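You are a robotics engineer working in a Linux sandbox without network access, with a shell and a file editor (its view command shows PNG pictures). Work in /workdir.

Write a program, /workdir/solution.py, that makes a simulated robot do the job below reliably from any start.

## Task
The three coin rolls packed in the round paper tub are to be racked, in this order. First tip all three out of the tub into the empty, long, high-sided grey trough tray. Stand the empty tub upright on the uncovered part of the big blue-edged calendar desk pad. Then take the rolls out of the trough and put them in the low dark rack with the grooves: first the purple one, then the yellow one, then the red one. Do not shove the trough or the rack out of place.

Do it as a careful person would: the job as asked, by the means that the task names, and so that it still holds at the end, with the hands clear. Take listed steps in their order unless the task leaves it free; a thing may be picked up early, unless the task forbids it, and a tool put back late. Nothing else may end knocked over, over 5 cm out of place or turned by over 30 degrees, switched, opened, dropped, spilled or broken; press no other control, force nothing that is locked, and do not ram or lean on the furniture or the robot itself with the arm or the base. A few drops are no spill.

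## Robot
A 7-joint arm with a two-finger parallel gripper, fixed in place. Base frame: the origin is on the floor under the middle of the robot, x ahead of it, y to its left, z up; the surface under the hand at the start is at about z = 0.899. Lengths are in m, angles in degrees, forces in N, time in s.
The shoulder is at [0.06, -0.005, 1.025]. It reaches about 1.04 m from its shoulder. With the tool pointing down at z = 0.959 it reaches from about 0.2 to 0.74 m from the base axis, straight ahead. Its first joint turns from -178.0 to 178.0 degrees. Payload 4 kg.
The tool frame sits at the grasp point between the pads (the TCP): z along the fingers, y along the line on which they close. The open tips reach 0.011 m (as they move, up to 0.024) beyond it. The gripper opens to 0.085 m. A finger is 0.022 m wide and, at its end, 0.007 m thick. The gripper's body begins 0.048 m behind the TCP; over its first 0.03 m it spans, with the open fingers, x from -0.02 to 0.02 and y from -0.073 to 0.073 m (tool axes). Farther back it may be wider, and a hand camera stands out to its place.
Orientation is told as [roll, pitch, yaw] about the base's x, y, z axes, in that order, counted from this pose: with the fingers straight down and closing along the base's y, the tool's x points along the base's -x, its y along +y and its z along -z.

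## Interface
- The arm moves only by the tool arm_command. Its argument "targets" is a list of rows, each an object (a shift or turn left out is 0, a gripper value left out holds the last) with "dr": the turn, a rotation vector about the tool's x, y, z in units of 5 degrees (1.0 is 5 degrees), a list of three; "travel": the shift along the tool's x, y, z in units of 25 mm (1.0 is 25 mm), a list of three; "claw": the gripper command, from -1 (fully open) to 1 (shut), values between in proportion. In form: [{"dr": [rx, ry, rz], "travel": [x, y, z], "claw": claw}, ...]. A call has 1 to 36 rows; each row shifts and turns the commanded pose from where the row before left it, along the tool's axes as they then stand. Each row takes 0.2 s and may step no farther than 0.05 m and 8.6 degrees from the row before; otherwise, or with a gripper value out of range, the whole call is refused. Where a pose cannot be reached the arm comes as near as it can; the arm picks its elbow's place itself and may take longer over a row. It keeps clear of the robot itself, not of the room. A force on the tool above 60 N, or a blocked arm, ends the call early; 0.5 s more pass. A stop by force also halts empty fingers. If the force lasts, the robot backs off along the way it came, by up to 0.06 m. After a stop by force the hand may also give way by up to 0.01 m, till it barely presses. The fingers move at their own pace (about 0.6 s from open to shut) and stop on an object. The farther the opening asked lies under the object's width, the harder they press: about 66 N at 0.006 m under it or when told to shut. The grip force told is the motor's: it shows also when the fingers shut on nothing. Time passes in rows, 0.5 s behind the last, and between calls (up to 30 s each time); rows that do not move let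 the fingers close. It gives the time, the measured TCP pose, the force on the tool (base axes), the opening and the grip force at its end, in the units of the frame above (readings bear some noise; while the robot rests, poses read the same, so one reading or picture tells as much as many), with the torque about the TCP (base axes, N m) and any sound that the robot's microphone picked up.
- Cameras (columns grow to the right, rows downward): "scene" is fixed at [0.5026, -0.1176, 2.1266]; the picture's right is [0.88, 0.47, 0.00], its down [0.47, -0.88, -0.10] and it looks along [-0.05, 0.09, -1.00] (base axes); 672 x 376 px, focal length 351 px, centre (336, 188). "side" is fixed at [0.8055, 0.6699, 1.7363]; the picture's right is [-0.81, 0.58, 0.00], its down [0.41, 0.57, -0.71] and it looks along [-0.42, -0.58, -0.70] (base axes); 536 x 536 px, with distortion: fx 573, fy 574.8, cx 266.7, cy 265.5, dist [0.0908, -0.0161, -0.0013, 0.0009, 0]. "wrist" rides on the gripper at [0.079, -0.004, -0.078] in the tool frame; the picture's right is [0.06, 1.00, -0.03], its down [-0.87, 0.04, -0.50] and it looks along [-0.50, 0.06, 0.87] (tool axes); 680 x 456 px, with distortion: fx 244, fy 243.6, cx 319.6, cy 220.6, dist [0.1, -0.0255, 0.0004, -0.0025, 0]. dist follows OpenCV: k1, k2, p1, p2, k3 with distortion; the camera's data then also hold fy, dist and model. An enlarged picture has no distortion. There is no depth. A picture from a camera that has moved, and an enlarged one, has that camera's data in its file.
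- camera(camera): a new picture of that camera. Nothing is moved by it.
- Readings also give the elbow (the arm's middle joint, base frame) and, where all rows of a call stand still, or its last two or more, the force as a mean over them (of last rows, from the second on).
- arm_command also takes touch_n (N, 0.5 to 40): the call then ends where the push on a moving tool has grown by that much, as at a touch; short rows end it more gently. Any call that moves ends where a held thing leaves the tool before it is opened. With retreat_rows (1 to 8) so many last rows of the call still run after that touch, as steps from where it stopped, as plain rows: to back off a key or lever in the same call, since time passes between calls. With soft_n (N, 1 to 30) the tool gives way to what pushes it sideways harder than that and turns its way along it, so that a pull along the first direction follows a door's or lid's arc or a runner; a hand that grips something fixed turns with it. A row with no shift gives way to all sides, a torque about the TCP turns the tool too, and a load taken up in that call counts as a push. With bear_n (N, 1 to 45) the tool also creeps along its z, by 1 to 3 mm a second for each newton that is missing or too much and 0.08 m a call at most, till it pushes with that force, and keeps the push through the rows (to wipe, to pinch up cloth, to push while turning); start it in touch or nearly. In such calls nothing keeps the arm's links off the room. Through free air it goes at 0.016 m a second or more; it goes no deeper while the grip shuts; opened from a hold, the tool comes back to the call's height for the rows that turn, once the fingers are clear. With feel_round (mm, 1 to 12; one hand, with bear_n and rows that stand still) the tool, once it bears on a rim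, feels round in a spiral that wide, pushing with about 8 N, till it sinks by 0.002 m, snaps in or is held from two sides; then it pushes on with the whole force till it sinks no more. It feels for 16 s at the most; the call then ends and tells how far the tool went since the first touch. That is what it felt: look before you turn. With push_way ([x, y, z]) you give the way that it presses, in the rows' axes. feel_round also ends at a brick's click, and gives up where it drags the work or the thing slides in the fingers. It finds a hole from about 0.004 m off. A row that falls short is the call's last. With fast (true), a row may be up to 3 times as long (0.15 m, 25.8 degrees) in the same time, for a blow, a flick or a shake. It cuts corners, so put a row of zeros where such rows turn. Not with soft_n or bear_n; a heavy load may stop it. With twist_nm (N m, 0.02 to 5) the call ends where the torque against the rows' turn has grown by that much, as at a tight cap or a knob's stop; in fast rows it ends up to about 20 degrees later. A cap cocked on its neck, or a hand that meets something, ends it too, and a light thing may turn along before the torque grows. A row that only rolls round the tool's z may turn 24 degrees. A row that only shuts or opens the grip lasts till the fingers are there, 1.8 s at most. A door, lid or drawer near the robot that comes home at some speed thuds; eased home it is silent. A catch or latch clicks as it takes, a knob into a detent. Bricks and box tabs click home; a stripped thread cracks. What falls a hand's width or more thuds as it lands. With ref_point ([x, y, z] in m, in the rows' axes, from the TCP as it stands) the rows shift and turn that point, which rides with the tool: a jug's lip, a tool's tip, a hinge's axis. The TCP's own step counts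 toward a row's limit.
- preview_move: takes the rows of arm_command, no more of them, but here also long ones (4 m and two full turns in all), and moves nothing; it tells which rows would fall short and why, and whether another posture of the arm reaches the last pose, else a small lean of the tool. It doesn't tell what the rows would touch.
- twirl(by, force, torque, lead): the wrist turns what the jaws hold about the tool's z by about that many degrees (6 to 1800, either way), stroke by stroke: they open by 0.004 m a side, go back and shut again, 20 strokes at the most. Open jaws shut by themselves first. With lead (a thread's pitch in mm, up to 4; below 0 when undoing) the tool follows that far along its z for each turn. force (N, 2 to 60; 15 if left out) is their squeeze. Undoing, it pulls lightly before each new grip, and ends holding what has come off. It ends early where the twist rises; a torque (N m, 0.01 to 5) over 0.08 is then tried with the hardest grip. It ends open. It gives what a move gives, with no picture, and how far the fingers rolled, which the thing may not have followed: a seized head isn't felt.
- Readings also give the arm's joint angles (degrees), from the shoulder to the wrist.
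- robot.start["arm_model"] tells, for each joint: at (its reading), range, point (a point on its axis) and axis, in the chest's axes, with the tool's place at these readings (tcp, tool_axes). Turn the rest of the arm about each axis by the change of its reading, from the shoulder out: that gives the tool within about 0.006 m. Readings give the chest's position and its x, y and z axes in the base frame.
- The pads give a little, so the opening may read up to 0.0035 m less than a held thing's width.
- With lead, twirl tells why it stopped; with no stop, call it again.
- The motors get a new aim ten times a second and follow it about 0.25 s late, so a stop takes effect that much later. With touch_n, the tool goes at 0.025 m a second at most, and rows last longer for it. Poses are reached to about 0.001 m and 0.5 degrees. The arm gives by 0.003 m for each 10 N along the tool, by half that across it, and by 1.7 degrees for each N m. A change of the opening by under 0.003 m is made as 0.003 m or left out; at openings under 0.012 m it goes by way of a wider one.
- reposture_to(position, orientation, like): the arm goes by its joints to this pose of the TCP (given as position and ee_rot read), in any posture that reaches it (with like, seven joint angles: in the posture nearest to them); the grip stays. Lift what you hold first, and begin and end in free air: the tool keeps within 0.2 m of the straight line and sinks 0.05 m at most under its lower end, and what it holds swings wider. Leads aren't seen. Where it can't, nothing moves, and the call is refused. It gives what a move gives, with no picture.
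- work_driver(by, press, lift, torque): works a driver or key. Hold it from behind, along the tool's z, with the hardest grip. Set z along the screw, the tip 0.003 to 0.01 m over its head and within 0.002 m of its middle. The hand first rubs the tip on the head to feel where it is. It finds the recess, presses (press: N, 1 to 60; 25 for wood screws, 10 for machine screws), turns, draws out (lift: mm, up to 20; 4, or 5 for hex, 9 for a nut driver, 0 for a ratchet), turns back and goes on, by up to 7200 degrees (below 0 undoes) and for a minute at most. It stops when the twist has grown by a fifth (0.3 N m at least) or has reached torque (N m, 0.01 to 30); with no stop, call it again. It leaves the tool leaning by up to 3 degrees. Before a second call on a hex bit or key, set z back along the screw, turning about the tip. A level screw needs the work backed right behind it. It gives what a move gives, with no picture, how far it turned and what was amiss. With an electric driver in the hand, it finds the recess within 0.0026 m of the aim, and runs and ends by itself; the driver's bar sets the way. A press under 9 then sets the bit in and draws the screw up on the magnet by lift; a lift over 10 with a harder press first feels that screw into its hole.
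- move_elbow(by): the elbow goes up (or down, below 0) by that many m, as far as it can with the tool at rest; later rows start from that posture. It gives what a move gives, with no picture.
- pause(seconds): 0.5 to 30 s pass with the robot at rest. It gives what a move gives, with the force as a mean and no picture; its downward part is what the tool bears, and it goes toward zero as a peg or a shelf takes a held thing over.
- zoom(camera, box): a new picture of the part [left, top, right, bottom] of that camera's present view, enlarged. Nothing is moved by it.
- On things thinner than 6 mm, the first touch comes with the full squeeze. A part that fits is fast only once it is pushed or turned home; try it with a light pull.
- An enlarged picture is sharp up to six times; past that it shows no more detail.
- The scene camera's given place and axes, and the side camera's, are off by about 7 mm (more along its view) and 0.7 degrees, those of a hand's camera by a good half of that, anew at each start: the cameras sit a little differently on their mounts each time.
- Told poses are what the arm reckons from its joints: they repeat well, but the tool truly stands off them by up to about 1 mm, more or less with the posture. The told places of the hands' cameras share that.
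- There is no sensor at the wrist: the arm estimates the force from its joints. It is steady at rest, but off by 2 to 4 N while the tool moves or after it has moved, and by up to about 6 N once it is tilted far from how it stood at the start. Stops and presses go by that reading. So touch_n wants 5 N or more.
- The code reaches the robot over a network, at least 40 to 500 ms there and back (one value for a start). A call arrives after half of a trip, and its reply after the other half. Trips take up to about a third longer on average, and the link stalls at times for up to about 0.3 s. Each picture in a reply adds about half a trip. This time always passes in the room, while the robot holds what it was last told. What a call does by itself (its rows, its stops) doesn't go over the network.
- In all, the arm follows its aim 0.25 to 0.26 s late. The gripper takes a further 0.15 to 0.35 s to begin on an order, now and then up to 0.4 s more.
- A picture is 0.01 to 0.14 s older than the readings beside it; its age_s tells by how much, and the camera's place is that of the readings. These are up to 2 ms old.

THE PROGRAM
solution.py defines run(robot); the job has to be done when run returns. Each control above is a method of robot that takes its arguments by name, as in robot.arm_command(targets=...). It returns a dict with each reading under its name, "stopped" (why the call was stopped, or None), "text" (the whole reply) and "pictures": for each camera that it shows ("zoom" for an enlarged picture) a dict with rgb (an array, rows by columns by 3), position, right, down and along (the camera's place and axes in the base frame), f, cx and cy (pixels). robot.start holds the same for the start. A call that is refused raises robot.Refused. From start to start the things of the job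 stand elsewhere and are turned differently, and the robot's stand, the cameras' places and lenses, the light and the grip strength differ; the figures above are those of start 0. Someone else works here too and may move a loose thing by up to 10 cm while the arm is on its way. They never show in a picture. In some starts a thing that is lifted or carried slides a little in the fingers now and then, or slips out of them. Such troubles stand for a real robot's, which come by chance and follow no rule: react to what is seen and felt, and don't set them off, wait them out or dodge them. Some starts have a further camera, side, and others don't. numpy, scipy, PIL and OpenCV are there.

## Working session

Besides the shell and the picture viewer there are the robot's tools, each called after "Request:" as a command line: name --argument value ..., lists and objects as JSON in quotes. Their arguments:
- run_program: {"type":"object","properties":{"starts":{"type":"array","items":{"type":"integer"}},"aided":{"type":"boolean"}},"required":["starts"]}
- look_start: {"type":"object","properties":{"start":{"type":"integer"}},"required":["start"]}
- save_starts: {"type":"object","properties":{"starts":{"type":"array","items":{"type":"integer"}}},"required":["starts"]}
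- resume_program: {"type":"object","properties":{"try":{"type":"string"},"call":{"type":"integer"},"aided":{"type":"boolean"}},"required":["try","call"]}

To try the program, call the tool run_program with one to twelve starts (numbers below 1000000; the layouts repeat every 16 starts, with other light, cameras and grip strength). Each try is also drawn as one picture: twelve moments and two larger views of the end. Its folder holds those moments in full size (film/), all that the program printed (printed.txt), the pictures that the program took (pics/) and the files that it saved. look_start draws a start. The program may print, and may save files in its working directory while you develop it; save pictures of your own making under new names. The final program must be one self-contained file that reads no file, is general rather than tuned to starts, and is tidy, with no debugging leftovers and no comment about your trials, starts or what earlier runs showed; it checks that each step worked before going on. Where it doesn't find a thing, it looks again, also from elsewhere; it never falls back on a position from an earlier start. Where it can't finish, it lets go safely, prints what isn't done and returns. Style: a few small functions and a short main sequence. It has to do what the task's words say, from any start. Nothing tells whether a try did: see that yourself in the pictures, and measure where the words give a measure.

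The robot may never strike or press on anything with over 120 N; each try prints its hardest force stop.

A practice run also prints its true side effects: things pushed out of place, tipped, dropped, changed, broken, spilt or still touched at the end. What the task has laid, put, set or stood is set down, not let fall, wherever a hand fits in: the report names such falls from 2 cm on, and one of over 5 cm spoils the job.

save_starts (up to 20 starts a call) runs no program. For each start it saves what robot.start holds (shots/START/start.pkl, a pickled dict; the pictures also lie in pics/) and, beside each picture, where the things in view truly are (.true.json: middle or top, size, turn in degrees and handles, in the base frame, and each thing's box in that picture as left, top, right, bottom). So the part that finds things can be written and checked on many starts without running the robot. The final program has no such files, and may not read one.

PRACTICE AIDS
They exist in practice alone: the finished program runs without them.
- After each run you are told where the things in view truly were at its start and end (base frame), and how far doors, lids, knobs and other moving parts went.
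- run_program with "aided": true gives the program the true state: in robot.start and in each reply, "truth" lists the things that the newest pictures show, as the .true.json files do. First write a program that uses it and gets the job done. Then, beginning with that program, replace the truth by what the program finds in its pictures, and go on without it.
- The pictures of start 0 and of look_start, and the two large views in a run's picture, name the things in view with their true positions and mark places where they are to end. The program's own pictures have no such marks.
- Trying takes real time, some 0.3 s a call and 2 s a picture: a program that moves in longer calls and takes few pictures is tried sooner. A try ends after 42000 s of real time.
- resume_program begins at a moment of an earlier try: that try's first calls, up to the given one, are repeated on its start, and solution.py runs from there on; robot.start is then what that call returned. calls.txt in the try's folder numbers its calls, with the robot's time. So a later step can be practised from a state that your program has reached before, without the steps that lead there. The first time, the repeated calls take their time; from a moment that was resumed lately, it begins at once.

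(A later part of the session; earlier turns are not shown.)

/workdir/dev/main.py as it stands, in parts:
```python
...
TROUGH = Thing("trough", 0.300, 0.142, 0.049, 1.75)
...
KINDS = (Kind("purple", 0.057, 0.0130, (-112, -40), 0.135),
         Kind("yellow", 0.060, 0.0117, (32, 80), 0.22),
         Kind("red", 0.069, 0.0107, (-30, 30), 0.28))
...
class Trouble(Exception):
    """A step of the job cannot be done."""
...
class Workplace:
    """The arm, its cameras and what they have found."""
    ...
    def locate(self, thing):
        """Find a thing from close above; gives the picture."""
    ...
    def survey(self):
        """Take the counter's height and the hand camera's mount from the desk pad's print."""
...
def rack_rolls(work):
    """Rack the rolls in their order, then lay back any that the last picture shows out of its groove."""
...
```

```bash
cd /workdir/runs/049_start310001 && ls pics | grep png | tr '\n' ' '; python - <<'E'
import cv2,glob,numpy as np
fs=[f for f in sorted(glob.glob('pics/*wrist.png')) if int(f[5:8])>=131][:16]
ims=[]
for f in fs:
    a=cv2.resize(cv2.imread(f),(453,304)); cv2.putText(a,f[5:8],(5,20),0,.7,(0,255,255),2); ims.append(a)
cv2.imwrite('/tmp/m.png',np.vstack([np.hstack(ims[i:i+4]) for i in range(0,16,4)]))
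E
sed -n 215,275p calls.txt | tr '\n' ';'; cat /workdir/dev/mk.sh; ls /workdir/dev; cat /workdir/dev/hook*.py | head -150; cat /workdir/dev/sm.py
```

```text
000_scene.png 000_side.png 000_wrist.png 001_scene.png 008_wrist.png 016_wrist.png 023_wrist.png 024_scene.png 032_wrist.png 033_scene.png 044_wrist.png 053_wrist.png 061_wrist.png 068_wrist.png 069_scene.png 083_wrist.png 084_scene.png 091_wrist.png 098_wrist.png 107_wrist.png 118_wrist.png 131_wrist.png 138_wrist.png 147_wrist.png 163_wrist.png 172_wrist.png 190_wrist.png 199_wrist.png 215_wrist.png 224_wrist.png 235_wrist.png 247_wrist.png 253_wrist.png 261_wrist.png 280_wrist.png 288_wrist.png 306_wrist.png 315_wrist.png 331_wrist.png 339_wrist.png 357_wrist.png 365_wrist.png 383_wrist.png 391_wrist.png 409_wrist.png 418_wrist.png 433_wrist.png 439_wrist.png 448_wrist.png 464_wrist.png 472_wrist.png 490_wrist.png 498_wrist.png 516_wrist.png 524_wrist.png 541_wrist.png 550_wrist.png 215 303.3 s preview_move;216 304.9 s arm_command;217 305.2 s camera;218 306.2 s preview_move;219 307.7 s arm_command;220 312.1 s reposture_to;221 312.2 s preview_move;222 313.4 s arm_command;223 313.5 s camera;224 315.0 s preview_move;225 316.0 s arm_command;226 318.5 s reposture_to;227 318.6 s preview_move;228 320.0 s arm_command;229 320.1 s preview_move;230 320.9 s arm_command;231 321.0 s camera;232 321.5 s preview_move;233 322.9 s arm_command;234 323.9 s arm_command;235 326.9 s arm_command;236 327.6 s arm_command;237 328.8 s arm_command;238 329.8 s arm_command;239 331.3 s arm_command;240 332.7 s arm_command;241 333.5 s arm_command;242 334.7 s arm_command;243 334.8 s preview_move;244 336.2 s arm_command;245 338.7 s reposture_to;246 338.8 s preview_move;247 340.0 s arm_command;248 340.1 s camera;249 341.5 s preview_move;250 342.5 s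 arm_command;251 345.4 s reposture_to;252 345.5 s preview_move;253 347.1 s arm_command;254 347.2 s preview_move;255 348.8 s arm_command;256 348.9 s camera;257 349.4 s preview_move;258 350.8 s arm_command;259 351.8 s arm_command;260 354.8 s arm_command;261 355.6 s arm_command;262 357.2 s arm_command;263 358.1 s arm_command;264 359.7 s arm_command;265 360.9 s arm_command;266 361.7 s arm_command;267 363.1 s arm_command;268 363.2 s preview_move;269 364.6 s arm_command;270 367.7 s reposture_to;271 367.8 s preview_move;272 369.0 s arm_command;273 369.1 s camera;274 370.5 s preview_move;275 371.5 s arm_command;cat /workdir/dev/main.py /workdir/dev/hooks.py > /workdir/solution.py
common.py
e1.py
e2.py
e3.py
e4.py
e5.py
e6.py
e7.py
ends.py
geo.py
hooks.py
lib0.py
m1.py
main.py
main_v1.py
main_v10.py
main_v2.py
main_v3.py
main_v4.py
main_v5.py
main_v6.py
main_v7.py
main_v8.py
main_v9.py
mk.sh
mont.py
ortho.py
p1.py
p10.py
p11.py
p12.py
p2.py
p3.py
p4.py
p5.py
p6.py
p7.py
p8.py
p9.py
plan.py
pm.py
sm.py
sum.sh
t1.py
t10.py
t11.py
t12.py
t13.py
t14.py
t15.py
t16.py
t17.py
t18.py
t19.py
t2.py
t20.py
t21.py
t22.py
t23.py
t3.py
t4.py
t5.py
t6.py
t7.py
t8.py
t9.py


# ================= development hooks (not part of the final program) =================
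import pickle as _pk, time as _time, traceback as _tb
_log=open('log.txt','w'); _T={}; _S=[]; _clock=[0]
_N={'tub':'paper tub','trough':'narrow tray','rack':'coin roll tray','purple':'two euro coin roll','yellow':'one euro coin roll','red':'five cent coin roll'}
np.set_printoptions(precision=1,suppress=True,linewidth=200)
def L(*a): _log.write('%5.1f '%_clock[0]+' '.join(str(x) for x in a)+'\n'); _log.flush()
_print=print
def print(*a): L('PRINT',*a); _print(*a)
class _Proxy:
    def __init__(s,r): s._r=r; s.start=r.start; s.Refused=r.Refused; s.n=0; s.note(r.start,'start')
    def note(s,r,name):
        _clock[0]=r.get('clock',_clock[0]) if hasattr(r,'get') else _clock[0]
        for t in r.get('truth') or []:
            o=_T.get(t['name'])
            if o and t['name'] in _N.values() and 'centre' in o and np.linalg.norm(np.array(o['centre'])-t['centre'])>0.004:
                L('    moved',[k for k in _N if _N[k]==t['name']][0],o['centre'],'->',t['centre'],'yaw',t['yaw'],'tilt',t['tilt']) if (t['name'] in ('narrow tray','coin roll tray') or name!='arm_command' or s.w>0.07 or 'left' in str(r.get('stopped'))) else None
            _T[t['name']]=t
        s.w=r.get('grip_width',getattr(s,'w',0))
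    def __getattr__(s,name):
        f=getattr(s._r,name)
        def g(**k):
            s.n+=1
            try: r=f(**k)
            except s.Refused as e:
                L('  #%d refused'%s.n,name,str(e)[:80]); raise
            s.note(r,name)
            if name=='camera':
                _S.append(dict(n=s.n,cam=k['camera'],pic=r['pictures'][k['camera']],truth=dict(_T),clock=_clock[0]))
                L('  #%d picture %d'%(s.n,len(_S)-1),k['camera'])
            elif name=='preview_move':
                if 'fall short' in r['text']: L('  #%d preview'%s.n,r['text'][17:130])
            elif 'joint angles' in r:
                if 0.002<r['grip_width']<0.009 and 'paper tub' in _T:
                    t=_T['paper tub']; R=Rot.from_euler('xyz',r['ee_rot'],degrees=True).as_matrix()@DOWN
                    L('    tub in hand',1000*R.T@(np.array(t['centre'])-r['position']),'tilt',t['tilt'],'foot',round(1000*(t['foot_top_z'][0]-_T['narrow tray']['foot_top_z'][0])))
                snd=[l for l in r['text'].split('\n') if 'sound' in l]
                L('  #%d'%s.n,name[:6],len(k.get('targets',[])),r['position'],'q',np.round(r['joint angles']).astype(int).tolist(),'w',r['grip_width'],'g',round(r['grasp_force']),'F',r['wrist_force'],('STOP '+r['stopped']) if r['stopped'] else '',*snd)
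            return r
        return g
def _hook(name,show):
    f=globals()[name]
    def g(*a,**k):
        r=f(*a,**k)
        try: show(r,*a,**k)
        except Exception as e: L('hook',name,repr(e))
        return r
    globals()[name]=g
def _perr(thing,p):
    t=_T.get(_N[thing.name])
    if not t: return np.round(p.foot,3),round(p.yaw)
    return 'err',1000*(p.foot[:2]-t['centre'][:2]),round(wrap(p.yaw-t['yaw']-(90 if thing is TROUGH else 0),-90,180),1) if thing is not TUB else ''
def _rerr(r):
    t=_T.get(_N[r.kind.name])
    if not t: return np.round(r.centre,3),round(bearing(r.axis))
    return 'err',1000*(r.centre-t['centre']),round(wrap(bearing(r.axis)-t['yaw'],-90,180),1),'pitch',round(np.degrees(np.arcsin(r.axis[2])))
_hook('search',lambda r,thing,*a,**k:L('E search',thing.name,'%.2f'%r[0],*_perr(thing,r[1])))
_shares=[]
_hook('refine',lambda r,*a,**k:_shares.append(r[1]))
_spot=Workplace.spot
def _sp(self,thing,*a):
    _shares.clear(); r=_spot(self,thing,*a)
    L('E refine',thing.name,'%.2f'%max(_shares),*_perr(thing,self.places[thing])) if r else L('NUDGED? not spotted',thing.name,max(_shares))
    return r
Workplace.spot=_sp
_hook('fit_roll',lambda r,kind,s,*a,**k:L('E roll',kind.name,len(s),'%.2f'%r[1],*_rerr(r[0])))
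_hook('calibrate',lambda r,*a:L('E calib',r and (round(1000*(r[0]-PAD-_T['narrow tray']['foot_top_z'][0]),1) if _T else r[0],r[1]*[1e3,1e3,1e3,57,57,57])))
_hook('bare_pad_spot',lambda r,*a:L('E spot',r is not None and np.round(r,3).tolist(),_T.get('desk pad',{}).get('top')))
def _gshow(r,work,kind):
    roll=work.rolls[kind]; rolls=work.rolls.values()
    g=r[0] if r else None
    L('E grasps',roll.kind.name,len(r),g and ('end' if g.endwise else 'side' if g.firm else 'TIP','open %.0f'%(1000*(g.opening-g.width)),'held',1000*g.held,'lean %.0f'%np.degrees(np.arccos(min(1,-g.pose[1][2,2]))),'wrist %.0f'%wrist_angle(g.pose)),
      'in trough',[(o.kind.name[0],np.round(1000*local(o.centre,work.places[TROUGH])).astype(int).tolist(),round(wrap(bearing(o.axis)-work.places[TROUGH].yaw,0,180))) for o in rolls])
_hook('grasps',_gshow)
_hook('make_room',lambda r,work,kind,s:L('NUDGED',kind.name))
_still=Workplace.still_there
def _st(self,thing):
    r=_still(self,thing)
    if not r: L('NUDGED? not still there:',thing.name)
    return r
Workplace.still_there=_st
_hook('lay_flat',lambda r,work,roll:L('NUDGED flat',roll.kind.name))
_hook('packing',lambda r,*a:L('E packing',r))
_run=run
def run(robot):
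    t0=_time.time()
    try: _run(_Proxy(robot))
    except Exception: L('CRASH',' | '.join(l.strip() for l in _tb.format_exc().split('\n') if 'solution.py' in l or 'Error' in l or 'Stop' in l))
    for k,n in _N.items():
        if n in _T: L('END',k,_T[n]['centre'],_T[n]['yaw'],_T[n]['tilt'])
    L('real',round(_time.time()-t0))
    _pk.dump(_S,open('shots.pkl','wb'))
import sys,glob,re
for d in sorted(glob.glob(f'/workdir/runs/{sys.argv[1]}*')):
    print('==',d.split('/')[-1]); seen=set(); worst={}; ref=0; pv=0; qm=0; tilts=[]
    for l in open(d+'/log.txt'):
        l=l.rstrip().replace('np.float64','').replace('array','')
        m=re.search(r'E (refine|search|roll) (\w+) (?:(\d) )?([\d.]+)(?: err \[([^\]]*)\])?',l)
        if m:
            e=max(abs(float(x)) for x in m[5].split()) if m[5] else 0
            if m[1]=='search': continue
            k=m[2] if m[1]=='refine' else 'roll'+m[3]; w=worst.setdefault(k,[0,9]); w[0]=max(w[0],e); w[1]=min(w[1],float(m[4]))
            if e>5 and k!='roll1' or e>8: print(l[:120])
            continue
        if 'E grasps' in l:
            if l in seen: continue
            seen.add(l)
            k=l.split()[3]
            if k in seen and 'None' not in l or k!='purple' and 'TIP' not in l and 'None' not in l: continue
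            seen.add(k); print((l if k=='purple' or 'None' in l or 'TIP' in l else l.split('in trough')[0]).replace("'",'').replace('  ',' ')[:210]); continue
        if 'tub in hand' in l: tilts.append(re.search(r'tilt (\d+)',l)[1]); continue
        m=re.search(r' g (\d+) F',l); qm=max(qm,int(m[1])) if m else qm
        if 'refused' in l: ref+=1; continue
        if 'preview' in l: pv+=1; continue
        if 'STOP' in l and 'as much as was asked' in l: continue
        if re.search('STOP|NUDGED|moved|PRINT|CRASH|hook|sound',l): print(re.sub(r' q \[[^\]]*\]','',l)[:200])
        if 'real' in l: print(l,'grip',qm,'tilts',*tilts,'refused',ref,'previews',pv,{k:(round(v[0],1),v[1]) for k,v in worst.items()})
```

View /tmp/m.png

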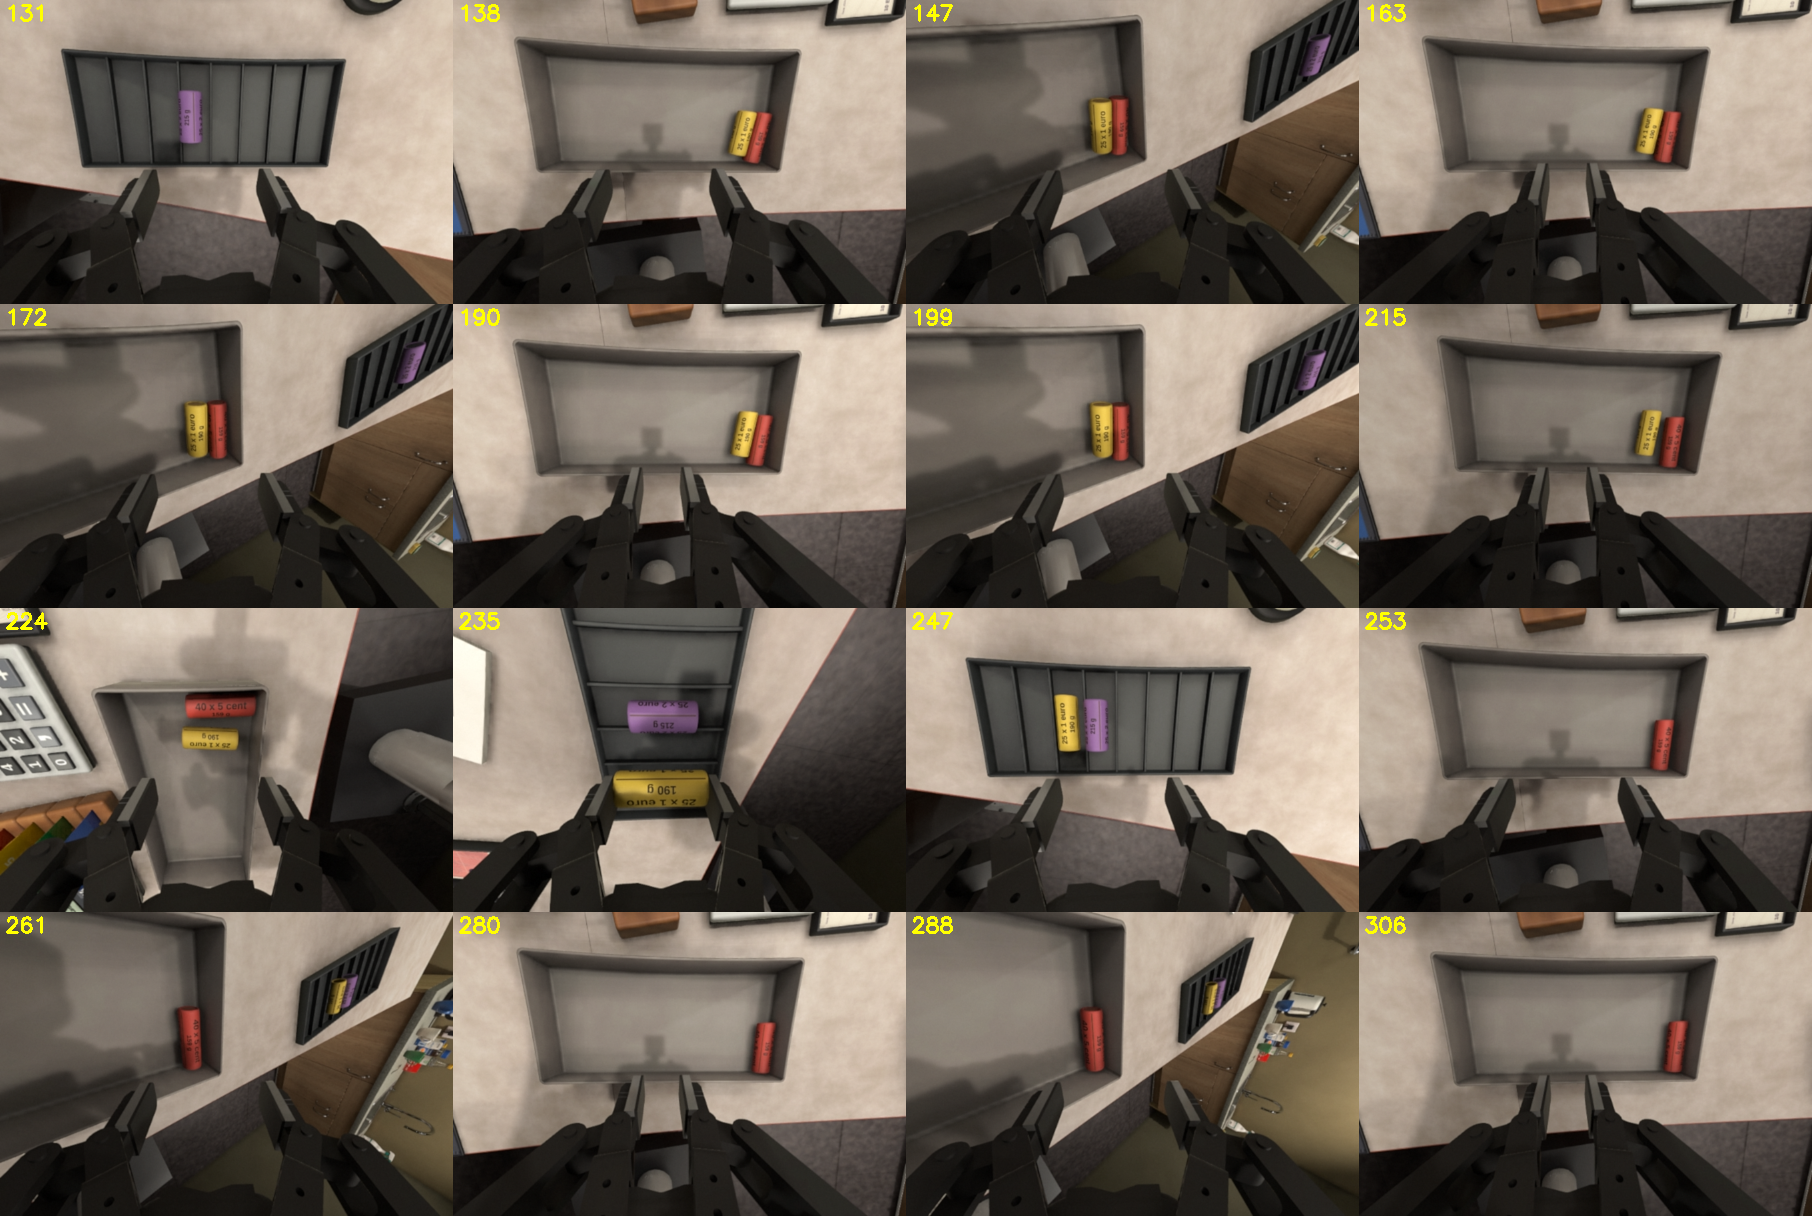

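```bash
cd /workdir; ls -t dev/*.py | head -8; cat dev/p12.py | head -60; cat dev/p11.py | head -60
```

```text
dev/main_v10.py
dev/main.py
dev/p12.py
dev/p11.py
dev/main_v9.py
dev/ends.py
dev/main_v8.py
dev/main_v7.py

def _run(robot):
    work=Workplace(robot); work.survey(); empty_tub(work)

def _run(robot):
    robot.start=dict(robot.start); robot.start['pictures']={c:robot.camera(camera=c)['pictures'][c] for c in ('scene','wrist')}
    work=Workplace(robot); arm=work.arm; arm.holding=True
    z=work.counter=_T['narrow tray']['foot_top_z'][0]
    tr=work.places[TROUGH]=Place(at_height(_T['narrow tray']['centre'],z),_T['narrow tray']['yaw']+90)
    best=min(((np.abs(pouring_way(work,rim_pinch(s),v)[0][1]-arm.pose[1]).sum(),s,v) for s in (33,41,24) for v in (0,-10)))
    L('P plan',best)
    pour=pouring_way(work,rim_pinch(best[1]),best[2]); work.pinch=rim_pinch(best[1])
    def show():
        robot.camera(camera='scene'); robot.camera(camera='wrist')
        L('P',_T['paper tub']['tilt'],*[(k[:2],np.round(1000*local(np.array(_T[_N[k]]['centre']),tr)).astype(int).tolist()) for k in ('trough','tub','purple','yellow','red')])
    arm.carry(pour[0:5],angle=5); show()
    rows=arm.rows(pour[5:],.008,1.5)
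    for i in range(0,len(rows),3):
        robot.arm_command(targets=rows[i:i+3]); show()
```

```bash
cd /workdir && cat > dev/p13.py <<'E'

def _run(robot):
    robot.start=dict(robot.start); robot.start['pictures']={c:robot.camera(camera=c)['pictures'][c] for c in ('scene','wrist')}
    work=Workplace(robot); arm=work.arm
    work.survey()
    work.locate(TROUGH)
    global _left
    _left=[5]
    f=Workplace.find_roll
    def g(self,kind):
        _left[0]-=kind is KINDS[2]
        if _left[0]<0: raise Trouble('enough')
        return f(self,kind)
    Workplace.find_roll=g
    rack_rolls(work)
E
cat dev/main.py dev/hooks.py dev/p13.py > solution.py
```

```text
(no output)
```

Request:
resume_program --try "049_start310001" --call 140 --aided true

```text
start 310001: the program ran to its end; ended at 528 s after 251 calls; force stops 0; side effects: roll tray was pushed out of place; picture: runs/050_start310001/film.png
truly, at the start (base frame, m): paper tub middle [0.531, 0.15, 0.933], turned -77.0 degrees; narrow tray middle [0.468, -0.068, 0.922], turned -7.0 degrees; desk pad top [0.536, 0.336, 0.901], turned -94.0 degrees; two euro coin roll middle [0.545, 0.153, 0.915], turned 103.0 degrees; coin roll tray middle [0.393, -0.59, 0.907], turned 98.0 degrees; one euro coin roll middle [0.518, 0.147, 0.914], turned 103.0 degrees; five cent coin roll middle [0.53, 0.15, 0.933], turned -77.0 degrees; player card middle [0.601, -0.083, 0.946], turned -88.0 degrees; player card middle [0.637, -0.082, 0.946], turned -88.0 degrees; zero key middle [0.599, -0.179, 0.917], slid to -0.0 (shut 0.0, open 0.002); ok key middle [0.646, 0.041, 0.931], slid to -0.0 (shut 0.0, open 0.002); player card middle [0.673, -0.081, 0.946], turned -88.0 degrees; comma key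 middle [0.597, -0.206, 0.917], slid to -0.0 (shut 0.0, open 0.002); one key middle [0.625, -0.181, 0.917], slid to -0.0 (shut 0.0, open 0.002); equals key middle [0.595, -0.234, 0.917], slid to -0.0 (shut 0.0, open 0.002); pay out key middle [0.65, 0.092, 0.931], slid to -0.0 (shut 0.0, open 0.002)
truly, at the end (base frame, m): paper tub middle [0.573, 0.361, 0.936], turned -130.0 degrees; narrow tray middle [0.454, -0.171, 0.922], turned 1.0 degrees; desk pad top [0.536, 0.336, 0.901], turned -94.0 degrees; two euro coin roll middle [0.392, -0.57, 0.915], turned 8.0 degrees; coin roll tray middle [0.393, -0.59, 0.907], turned 98.0 degrees; one euro coin roll middle [0.388, -0.535, 0.914], turned 8.0 degrees; five cent coin roll middle [0.435, -0.293, 0.913], turned 179.0 degrees; equals key middle [0.595, -0.234, 0.917], slid to -0.0 (shut 0.0, open 0.002); plus key middle [0.593, -0.262, 0.917], slid to -0.0 (shut 0.0, open 0.002); comma key middle [0.597, -0.206, 0.917], slid to -0.0 (shut 0.0, open 0.002); zero key middle [0.599, -0.179, 0.917], slid to -0.0 (shut 0.0, open 0.002); three key middle [0.621, -0.236, 0.917], slid to -0.0 (shut 0.0, open 0.002); minus key middle [0.619, -0.264, 0.917], slid to -0.0 (shut 0.0, open 0.002); two key middle [0.623, -0.208, 0.917], slid to -0.0 (shut 0.0, open 0.002); one key middle [0.625, -0.181, 0.917], slid to -0.0 (shut 0.0, open 0.002); ten euro banknote middle [0.619, -0.332, 0.903], its own corners [[0.554, -0.362, 0.902], [0.681, -0.368, 0.902], [0.685, -0.301, 0.902], [0.558, -0.295, 0.902]], 100% lying open
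truly, parts that move: zero key slides from 0 (shut) to 2 (open) mm: -0 at the start, -0 to -0 on the way, -0 at the end; ok key slides from 0 (shut) to 2 (open) mm: -0 at the start, -0 to -0 on the way, -0 at the end; comma key slides from 0 (shut) to 2 (open) mm: -0 at the start, -0 to -0 on the way, -0 at the end; one key slides from 0 (shut) to 2 (open) mm: -0 at the start, -0 to -0 on the way, -0 at the end; equals key slides from 0 (shut) to 2 (open) mm: -0 at the start, -0 to -0 on the way, -0 at the end; pay out key slides from 0 (shut) to 2 (open) mm: -0 at the start, -0 to -0 on the way, -0 at the end; plus five key slides from 0 (shut) to 2 (open) mm: -0 at the start, -0 to -0 on the way, -0 at the end; plus ten key slides from 0 (shut) to 2 (open) mm: -0 at the start, -0 to -0 on the way, -0 at the end
What the hand held slipped out at 341 s.
```

```bash
cd /workdir && cp dev/main.py solution.py; awk '$1>300' runs/050_start310001/log.txt | grep -v "E search\|picture\|repost" | sed 's/ q \[[^]]*\]//; s/np.float64//g; s/array//g' | cut -c1-230 | uniq | head -170
```

```text
300.3   #65 arm_co 1 [0.3906, -0.5618, 0.9921] w 0.0568 g 86 F [-0.8, -1.7, -4.0] 
301.4   #67 arm_co 1 [0.391, -0.5617, 0.959] w 0.0568 g 87 F [-0.8, -1.3, -4.1] 
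303.4   #68 arm_co 4 [0.3906, -0.5622, 0.9304] w 0.0568 g 87 F [-1.0, -2.6, 3.7] 
305.0   #69 arm_co 1 [0.3909, -0.5623, 0.9305] w 0.0679 g 0 F [-1.6, -1.5, -1.2] 
305.9   #70 arm_co 1 [0.3903, -0.557, 0.9442] w 0.0679 g 0 F [-0.7, -1.0, -1.2] 
307.3   #71 arm_co 4 [0.3897, -0.5574, 1.0109] w 0.0679 g 0 F [-0.2, -1.8, -1.0] 
308.8   #73 arm_co 4 [0.3557, -0.498, 1.1199] w 0.0679 g 0 F [-1.3, -1.1, -2.0] 
316.1   #76 arm_co 5 [0.3459, -0.5929, 1.0345] w 0.0679 g 0 F [-1.8, -1.1, -1.5] 
316.1 E refine rack 1.00 err [0.9 0.7] -0.3
316.1 E roll purple 1 1.00 err [-0.9  0.5  1.7] -0.2 pitch 0
318.7   #79 arm_co 4 [0.3111, -0.5222, 1.1202] w 0.0679 g 0 F [-1.2, -1.8, -1.7] 
324.5   #82 arm_co 3 [0.4185, -0.0612, 1.0654] w 0.0679 g 0 F [-1.0, -2.1, -1.6] 
324.5 E refine trough 0.89 err [-2.2  2.3] 0.4
324.5 E roll yellow 1 0.97 err [-0.3  0.6  1.4] 0.2 pitch 0
324.5 E roll red 1 1.00 err [-0.5  0.5  1.4] 1.0 pitch 0
324.5 E grasps yellow 66 ('TIP', 'open 3', 'held', ([ 0. ,  0. , 22.2]), 'lean 12', 'wrist 16') in trough [('y', [-106, 24, 16], 90), ('r', [-137, 25, 15], 91), ('p', [-506, 9, 17], 105)]
327.2   #85 arm_co 2 [0.4189, -0.0611, 1.1206] w 0.0679 g 0 F [-0.6, -1.8, -1.8] 
330.4   #88 arm_co 4 [0.4306, -0.154, 1.0308] w 0.0679 g 0 F [0.0, -1.6, -0.9] 
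331.9   #90 arm_co 1 [0.4308, -0.1539, 1.0307] w 0.0713 g 0 F [0.1, -1.6, -1.1] 
331.9 E roll yellow 2 0.94 err [-0.1  0.8  1.4] 0.5 pitch 0
331.9 E roll red 2 1.00 err [-0.2  0.6  1.4] 0.9 pitch 0
331.9 E grasps yellow 66 ('TIP', 'open 3', 'held', ([ 0. ,  0. , 22.2]), 'lean 12', 'wrist 17') in trough [('y', [-106, 24, 16], 90), ('r', [-137, 25, 15], 90), ('p', [-506, 9, 17], 105)]
334.3   #93 arm_co 1 [0.4308, -0.1539, 1.0307] w 0.0261 g 0 F [0.1, -1.8, -1.2] 
335.3   #94 arm_co 2 [0.4308, -0.1532, 0.9958] w 0.0261 g 0 F [-1.1, -2.3, -1.6] 
338.3   #95 arm_co 6 [0.4297, -0.1659, 0.9371] w 0.0261 g 1 F [-1.0, -2.4, -0.2] 
339.1   #96 arm_co 1 [0.4295, -0.1661, 0.937] w 0.0261 g 0 F [-1.2, -2.5, 0.0] 
340.4   #97 arm_co 1 [0.4295, -0.1663, 0.9375] w 0.0229 g 87 F [-1.0, -2.8, 0.6] 
341.4     moved yellow [0.429, -0.172, 0.914] -> [0.439, -0.181, 0.914] yaw -8.0 tilt 94
341.4   #98 arm_co 5 [0.4421, -0.1568, 0.9423] w 0.0 g 69 F [-2.4, -2.9, -2.4] STOP stopped in row 3: the held thing left the tool; the commanded pose is now the measured one
341.4 PRINT What the hand held slipped out at 341 s.
342.7   #99 arm_co 2 [0.4566, -0.1469, 0.9371] w 0.0 g 68 F [-2.9, -2.0, -0.7] 
344.1   #100 arm_co 1 [0.4568, -0.1468, 0.937] w 0.0267 g 0 F [-3.3, -2.0, -0.7] 
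344.9   #101 arm_co 1 [0.457, -0.1421, 0.9564] w 0.0267 g 0 F [-0.1, -2.1, -2.6] 
344.9 NUDGED yellow
346.1   #102 arm_co 3 [0.4566, -0.1424, 1.0098] w 0.0267 g 0 F [-0.5, -0.7, -2.9] 
347.8   #104 arm_co 4 [0.4566, -0.1425, 1.1208] w 0.0267 g 0 F [-1.7, -0.6, -2.5] 
350.9   #107 arm_co 3 [0.419, -0.0603, 1.0651] w 0.0267 g 0 F [0.0, -0.3, -1.1] 
350.9 E refine trough 0.86 err [-2.   2.1] 0.4
350.9 E roll yellow 1 1.00 err [-1.   0.6  1.4] 0.7 pitch 0
350.9 E roll red 1 0.97 err [-0.6 -0.   1.4] 0.0 pitch 0
350.9 E grasps yellow 190 ('end', 'open 14', 'held', ([ 3. ,  0. , 13.1]), 'lean 0', 'wrist -72') in trough [('y', [-113, 13, 16], 90), ('r', [-138, 26, 15], 90), ('p', [-506, 9, 17], 105)]
353.5   #110 arm_co 2 [0.4193, -0.0608, 1.1198] w 0.0267 g 0 F [-0.8, -1.6, -2.4] 
360.0   #113 arm_co 4 [0.4388, -0.1757, 1.0234] w 0.0267 g 0 F [0.3, -1.2, -1.9] 
361.5   #115 arm_co 1 [0.4387, -0.1754, 1.0234] w 0.0739 g 0 F [-0.6, -1.4, -2.7] 
361.5 E roll yellow 2 1.00 err [-0.6  0.7  1.4] 0.3 pitch 0
361.5 E roll red 2 0.72 err [0.  0.7 1.4] 1.0 pitch 0
361.5 E grasps yellow 190 ('end', 'open 14', 'held', ([ 3. ,  0. , 13.1]), 'lean 0', 'wrist -73') in trough [('y', [-113, 13, 16], 90), ('r', [-137, 25, 15], 91), ('p', [-506, 9, 17], 105)]
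362.9   #118 arm_co 1 [0.4387, -0.1754, 1.0234] w 0.0739 g 0 F [-0.6, -1.4, -2.7] 
363.9   #119 arm_co 2 [0.4397, -0.1758, 0.9882] w 0.0739 g 0 F [-1.2, -0.1, -0.9] 
366.9   #120 arm_co 6 [0.439, -0.1753, 0.9277] w 0.0739 g 0 F [-0.8, -1.5, -1.5] 
367.7   #121 arm_co 1 [0.4391, -0.1752, 0.9282] w 0.0739 g 0 F [-0.7, -1.4, -1.4] 
369.6   #122 arm_co 1 [0.4392, -0.1753, 0.9285] w 0.06 g 85 F [-1.0, -1.3, -1.3] 
371.3   #123 arm_co 5 [0.4398, -0.1759, 0.9908] w 0.06 g 86 F [-0.6, -1.0, -3.7] 
374.4   #125 arm_co 12 [0.3861, -0.5307, 0.9898] w 0.06 g 86 F [-0.7, -1.7, -3.2] 
376.1   #127 arm_co 1 [0.3871, -0.5301, 0.956] w 0.06 g 86 F [-0.8, -1.2, -2.9] 
378.4   #128 arm_co 4 [0.3876, -0.5299, 0.9287] w 0.06 g 86 F [-2.2, -0.6, 0.3] STOP stopped in row 4: the force on the tool changed by as much as was asked; the commanded pose now lies on the row's line, as far along as the tool 
380.3   #129 arm_co 1 [0.3861, -0.5302, 0.9287] w 0.0713 g 0 F [-1.8, -0.2, -0.1] 
381.1   #130 arm_co 1 [0.3863, -0.5303, 0.9483] w 0.0713 g 0 F [-1.2, -1.6, -1.8] 
382.5   #131 arm_co 4 [0.3863, -0.5306, 1.0093] w 0.0713 g 0 F [-0.8, -1.2, -3.5] 
384.0   #133 arm_co 4 [0.3634, -0.4938, 1.1203] w 0.0713 g 0 F [-0.3, -2.4, -1.9] 
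391.8   #136 arm_co 5 [0.3456, -0.5937, 1.0338] w 0.0713 g 0 F [0.6, -0.6, -2.3] 
391.8 E refine rack 1.00 err [0.9 0.7] -0.3
391.8 E roll purple 1 1.00 err [-0.8  0.4  1.7] -0.3 pitch 0
391.8 E roll yellow 1 0.97 err [-1.   1.   1.4] -0.5 pitch 0
394.4   #139 arm_co 4 [0.3114, -0.523, 1.1187] w 0.0713 g 0 F [-1.0, -0.7, -0.7] 
400.2   #142 arm_co 3 [0.4194, -0.061, 1.0656] w 0.0713 g 0 F [0.5, -0.8, -1.2] 
400.2 E refine trough 0.87 err [-2.   2.1] 0.6
400.2 E roll red 1 1.00 err [-0.3  0.2  1.4] 1.0 pitch 0
400.2 E grasps red 12 ('TIP', 'open 3', 'held', ([ 0. ,  0. , 25.3]), 'lean 44', 'wrist 20') in trough [('y', [-472, 20, 16], 105), ('r', [-137, 26, 15], 90), ('p', [-506, 11, 17], 105)]
402.6   #145 arm_co 2 [0.4191, -0.0611, 1.12] w 0.0713 g 0 F [0.7, -1.2, -2.4] 
407.4   #148 arm_co 5 [0.4307, -0.1423, 1.0099] w 0.0713 g 0 F [-1.1, -1.5, -1.0] 
408.4   #150 arm_co 1 [0.431, -0.1421, 1.0105] w 0.0713 g 0 F [-1.0, -1.7, -0.7] 
408.4 E roll red 2 1.00 err [-0.2  0.7  1.4] 0.9 pitch 0
408.4 E grasps red 12 ('TIP', 'open 3', 'held', ([ 0. ,  0. , 25.3]), 'lean 44', 'wrist 20') in trough [('y', [-472, 20, 16], 105), ('r', [-137, 26, 15], 90), ('p', [-506, 11, 17], 105)]
410.7   #153 arm_co 1 [0.431, -0.1421, 1.0105] w 0.0244 g 0 F [-1.1, -1.7, -0.8] 
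411.7   #154 arm_co 2 [0.4315, -0.1421, 0.975] w 0.0244 g 0 F [-1.2, -1.0, 0.4] 
414.7   #155 arm_co 7 [0.4267, -0.1835, 0.932] w 0.0244 g 0 F [-0.8, -1.0, -2.1] 
415.5   #156 arm_co 1 [0.4266, -0.1835, 0.9321] w 0.0244 g 0 F [-1.0, -1.2, -1.9] 
416.7     moved trough [0.469, -0.071, 0.922] -> [0.461, -0.106, 0.922] yaw -4.0 tilt 0
416.7     moved red [0.424, -0.202, 0.913] -> [0.425, -0.236, 0.913] yaw 176.0 tilt 78
416.7   #157 arm_co 1 [0.4267, -0.1837, 0.932] w 0.0 g 64 F [-1.3, -1.1, -0.8] STOP stopped in row 1: the held thing left the tool; the commanded pose is now the measured one
417.9   #158 arm_co 1 [0.4267, -0.1836, 0.9321] w 0.0249 g 0 F [-1.4, -1.3, -0.7] 
418.7   #159 arm_co 1 [0.4286, -0.1694, 0.9464] w 0.0249 g 0 F [-0.7, -2.2, -1.0] 
418.7 NUDGED red
420.1   #160 arm_co 4 [0.4277, -0.1697, 1.0091] w 0.0249 g 0 F [-1.4, -1.6, -3.0] 
421.8   #162 arm_co 4 [0.4282, -0.1692, 1.1198] w 0.0249 g 0 F [-1.8, -1.7, -2.1] 
426.1   #165 arm_co 3 [0.4194, -0.0604, 1.0659] w 0.0249 g 0 F [-1.3, -2.3, -1.2] 
426.1 E refine trough 0.80 err [-1.3  4.3] -0.3
426.1 E roll red 1 1.00 err [-0.2 -0.   1.4] -0.1 pitch 0
426.1 E grasps red 24 ('TIP', 'open 3', 'held', ([ 0. ,  0. , 25.3]), 'lean 44', 'wrist 26') in trough [('y', [-437, 40, 16], 102), ('r', [-135, 25, 15], 90), ('p', [-472, 33, 17], 102)]
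428.6   #168 arm_co 2 [0.4193, -0.0609, 1.1211] w 0.0249 g 0 F [0.0, 0.0, -2.5] 
433.4   #171 arm_co 5 [0.429, -0.1749, 1.0105] w 0.0249 g 0 F [-1.8, -0.9, -1.9] 
435.0   #173 arm_co 1 [0.4289, -0.1754, 1.0101] w 0.0705 g 0 F [-1.8, -0.9, -1.7] 
435.0 E roll red 2 1.00 err [-0.   0.2  1.4] -0.1 pitch 0
435.0 E grasps red 24 ('TIP', 'open 3', 'held', ([ 0. ,  0. , 25.3]), 'lean 44', 'wrist 26') in trough [('y', [-437, 40, 16], 102), ('r', [-134, 25, 15], 90), ('p', [-472, 33, 17], 102)]
437.2   #176 arm_co 1 [0.4289, -0.1753, 1.0101] w 0.0244 g 0 F [-1.8, -0.8, -1.8] 
438.2   #177 arm_co 2 [0.4297, -0.1743, 0.9753] w 0.0244 g 0 F [-0.1, -0.2, -0.7] 
441.2   #178 arm_co 7 [0.4261, -0.2171, 0.9316] w 0.0244 g 0 F [-0.9, -1.4, 0.2] 
442.0   #179 arm_co 1 [0.4263, -0.2169, 0.9319] w 0.0244 g 0 F [-0.6, -1.4, 0.4] 
443.2     moved trough [0.461, -0.106, 0.922] -> [0.46, -0.122, 0.922] yaw -3.0 tilt 0
443.2     moved red [0.425, -0.234, 0.913] -> [0.428, -0.253, 0.913] yaw 177.0 tilt 139
443.2   #180 arm_co 1 [0.4263, -0.2171, 0.9318] w 0.0 g 64 F [-1.0, -1.6, -1.8] STOP stopped in row 1: the held thing left the tool; the commanded pose is now the measured one
444.4   #181 arm_co 1 [0.4263, -0.217, 0.9319] w 0.0249 g 0 F [-0.9, -1.7, -1.6] 
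445.1   #182 arm_co 1 [0.4265, -0.2033, 0.947] w 0.0249 g 0 F [-0.8, -2.4, -2.5] 
445.1 NUDGED red
446.6   #183 arm_co 4 [0.4268, -0.2031, 1.0096] w 0.0249 g 0 F [-1.3, -0.7, -2.7] 
448.1   #185 arm_co 4 [0.4259, -0.2033, 1.12] w 0.0249 g 0 F [-2.1, -1.8, -2.8] 
452.7   #188 arm_co 3 [0.412, -0.0951, 1.0659] w 0.0249 g 0 F [-1.0, -1.9, -0.2] 
452.7 E refine trough 0.84 err [-1.9  2.4] 0.3
452.7 E roll red 1 1.00 err [-0.3  0.6  1.4] 0.4 pitch 0
452.7 E grasps red 24 ('TIP', 'open 3', 'held', ([ 0. ,  0. , 25.3]), 'lean 44', 'wrist 30') in trough [('y', [-417, 52, 16], 100), ('r', [-134, 24, 15], 90), ('p', [-453, 46, 17], 100)]
455.2   #191 arm_co 2 [0.4117, -0.095, 1.1203] w 0.0249 g 0 F [-0.5, -1.8, -2.3] 
460.2   #194 arm_co 5 [0.43, -0.1942, 1.01] w 0.0249 g 0 F [-0.1, -2.9, -2.1] 
461.8   #196 arm_co 1 [0.4298, -0.1943, 1.0105] w 0.0705 g 0 F [-0.3, -2.8, -2.0] 
461.8 E roll red 2 1.00 err [-0.2  0.9  1.4] 0.5 pitch 0
461.8 E grasps red 24 ('TIP', 'open 3', 'held', ([ 0. ,  0. , 25.3]), 'lean 44', 'wrist 30') in trough [('y', [-417, 52, 16], 100), ('r', [-134, 24, 15], 90), ('p', [-453, 46, 17], 100)]
463.5   #199 arm_co 1 [0.4298, -0.1943, 1.0105] w 0.0241 g 0 F [-0.3, -2.8, -1.9] 
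464.5   #200 arm_co 2 [0.43, -0.1932, 0.9753] w 0.0241 g 0 F [-0.8, -0.9, -0.7] 
467.5   #201 arm_co 7 [0.4285, -0.2356, 0.9321] w 0.0244 g 0 F [-0.4, 0.1, -0.2] 
468.3   #202 arm_co 1 [0.4288, -0.2354, 0.9324] w 0.0244 g 0 F [-0.3, 0.1, -0.1] 
469.7   #203 arm_co 1 [0.4291, -0.2344, 0.9366] w 0.0 g 68 F [-1.6, 1.3, 9.6] 
471.3   #204 arm_co 1 [0.4291, -0.2344, 0.9367] w 0.0249 g 0 F [-1.6, -1.7, 0.5] 
472.1   #205 arm_co 1 [0.429, -0.2215, 0.947] w 0.0249 g 0 F [-0.8, -2.5, -1.3] 
472.1 NUDGED red
473.5   #206 arm_co 4 [0.4293, -0.2207, 1.0099] w 0.0249 g 0 F [-0.4, -1.9, -1.8] 
475.2   #208 arm_co 4 [0.429, -0.2215, 1.1205] w 0.0249 g 0 F [-0.8, -1.9, -2.3] 
479.9   #211 arm_co 3 [0.4102, -0.1148, 1.0649] w 0.0249 g 0 F [-0.2, -1.2, -0.5] 
479.9 E refine trough 0.79 err [-2.7  0.7] 1.6
479.9 E roll red 1 1.00 err [-0.6  0.1  1.4] 0.7 pitch 0
479.9 E grasps red 14 ('TIP', 'open 3', 'held', ([ 0. ,  0. , 25.3]), 'lean 44', 'wrist 31') in trough [('y', [-411, 61, 16], 99), ('r', [-136, 26, 15], 89), ('p', [-447, 56, 17], 99)]
482.4   #214 arm_co 2 [0.41, -0.1155, 1.1196] w 0.0249 g 0 F [0.1, -2.4, -1.9] 
487.4   #217 arm_co 5 [0.4309, -0.2011, 1.0102] w 0.0249 g 0 F [-0.9, -1.3, 0.4] 
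488.9   #219 arm_co 1 [0.4308, -0.2012, 1.0105] w 0.0705 g 0 F [-1.0, -1.3, 0.2] 
488.9 E roll red 2 0.99 err [-0.4  0.5  1.4] 0.8 pitch 0
488.9 E grasps red 18 ('TIP', 'open 3', 'held', ([ 0. ,  0. , 25.3]), 'lean 44', 'wrist 31') in trough [('y', [-411, 61, 16], 99), ('r', [-136, 25, 15], 89), ('p', [-447, 56, 17], 99)]
491.1   #222 arm_co 1 [0.4309, -0.2011, 1.0105] w 0.0249 g 0 F [-1.1, -1.4, 0.3] 
492.1   #223 arm_co 2 [0.4315, -0.2013, 0.9758] w 0.0249 g 0 F [-1.5, -1.9, 0.6] 
495.3   #224 arm_co 7 [0.4294, -0.2436, 0.933] w 0.0249 g 0 F [-1.3, -0.5, -1.3] 
496.1   #225 arm_co 1 [0.4297, -0.2434, 0.9331] w 0.0249 g 0 F [-1.2, -0.8, -1.3] 
497.7     moved trough [0.459, -0.128, 0.922] -> [0.459, -0.132, 0.922] yaw -2.0 tilt 0
497.7   #226 arm_co 1 [0.431, -0.2415, 0.9371] w 0.0 g 77 F [-2.2, 0.7, 7.9] 
499.3   #227 arm_co 1 [0.4312, -0.2414, 0.9373] w 0.0249 g 0 F [-2.1, -2.7, -1.4] 
500.1   #228 arm_co 1 [0.4298, -0.2292, 0.9473] w 0.0249 g 0 F [0.1, -2.5, -1.2] 
500.1 NUDGED red
501.5   #229 arm_co 4 [0.4299, -0.2288, 1.01] w 0.0249 g 0 F [-0.1, -2.1, -0.6] 
503.1   #231 arm_co 4 [0.4305, -0.2286, 1.1206] w 0.0249 g 0 F [-2.5, -1.8, -3.2] 
508.0   #234 arm_co 3 [0.4087, -0.121, 1.0653] w 0.0249 g 0 F [-1.1, -2.0, -1.7] 
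508.0 E refine trough 0.83 err [-1.7  1.5] 0.0
508.0 E roll red 1 1.00 err [-0.6 -0.1  1.4] 0.9 pitch 0
508.0 E grasps red 14 ('TIP', 'open 3', 'held', ([ 0. ,  0. , 25.3]), 'lean 44', 'wrist 33') in trough [('y', [-406, 56, 16], 100), ('r', [-136, 23, 15], 91), ('p', [-441, 51, 17], 100)]
510.5   #237 arm_co 2 [0.4087, -0.1205, 1.12] w 0.0249 g 0 F [-0.4, -0.1, -2.5] 
515.8   #240 arm_co 5 [0.4305, -0.207, 1.0098] w 0.0249 g 0 F [-0.8, -2.0, 0.4] 
517.1   #242 arm_co 1 [0.4306, -0.207, 1.0103] w 0.0699 g 0 F [-0.6, -1.9, 0.4] 
517.1 E roll red 2 0.99 err [-0.6  0.2  1.4] 0.9 pitch 0
517.1 E grasps red 16 ('TIP', 'open 3', 'held', ([ 0. ,  0. , 25.3]), 'lean 44', 'wrist 33') in trough [('y', [-406, 56, 16], 100), ('r', [-136, 23, 15], 91), ('p', [-441, 51, 17], 100)]
519.4   #245 arm_co 1 [0.4306, -0.207, 1.0103] w 0.0241 g 0 F [-0.5, -2.0, 0.4] 
520.4   #246 arm_co 2 [0.4305, -0.2063, 0.9751] w 0.0241 g 0 F [-0.4, 0.2, 0.4] 
523.4   #247 arm_co 7 [0.4301, -0.2485, 0.9316] w 0.0241 g 0 F [-0.5, 0.0, -0.4] 
524.2   #248 arm_co 1 [0.4299, -0.2483, 0.932] w 0.0241 g 0 F [-0.7, -0.3, 0.0] 
525.5     moved trough [0.459, -0.132, 0.922] -> [0.454, -0.171, 0.922] yaw 1.0 tilt 0
525.5     moved red [0.43, -0.266, 0.913] -> [0.435, -0.293, 0.913] yaw 179.0 tilt 35
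525.5   #249 arm_co 1 [0.4298, -0.2486, 0.9319] w 0.0 g 66 F [0.0, -2.5, -0.8] STOP stopped in row 1: the held thing left the tool; the commanded pose is now the measured one
526.9   #250 arm_co 1 [0.4299, -0.2485, 0.9319] w 0.0249 g 0 F [-0.1, -2.4, -0.7] 
527.7   #251 arm_co 1 [0.4298, -0.234, 0.9467] w 0.0249 g 0 F [-0.9, -2.2, -2.4] 
527.7 NUDGED red
527.7 CRASH File "solution.py", line 1104, in run | File "solution.py", line 1124, in _run | File "solution.py", line 994, in rack_rolls | File "solution.py", line 973, in rack_roll | File "solution.py", line 1121, in g
527.7 END tub [0.573, 0.361, 0.936] -130.0 0
527.7 END trough [0.454, -0.171, 0.922] 1.0 0
527.7 END rack [0.393, -0.59, 0.907] 98.0 0
527.7 END purple [0.392, -0.57, 0.915] 8.0 132
```

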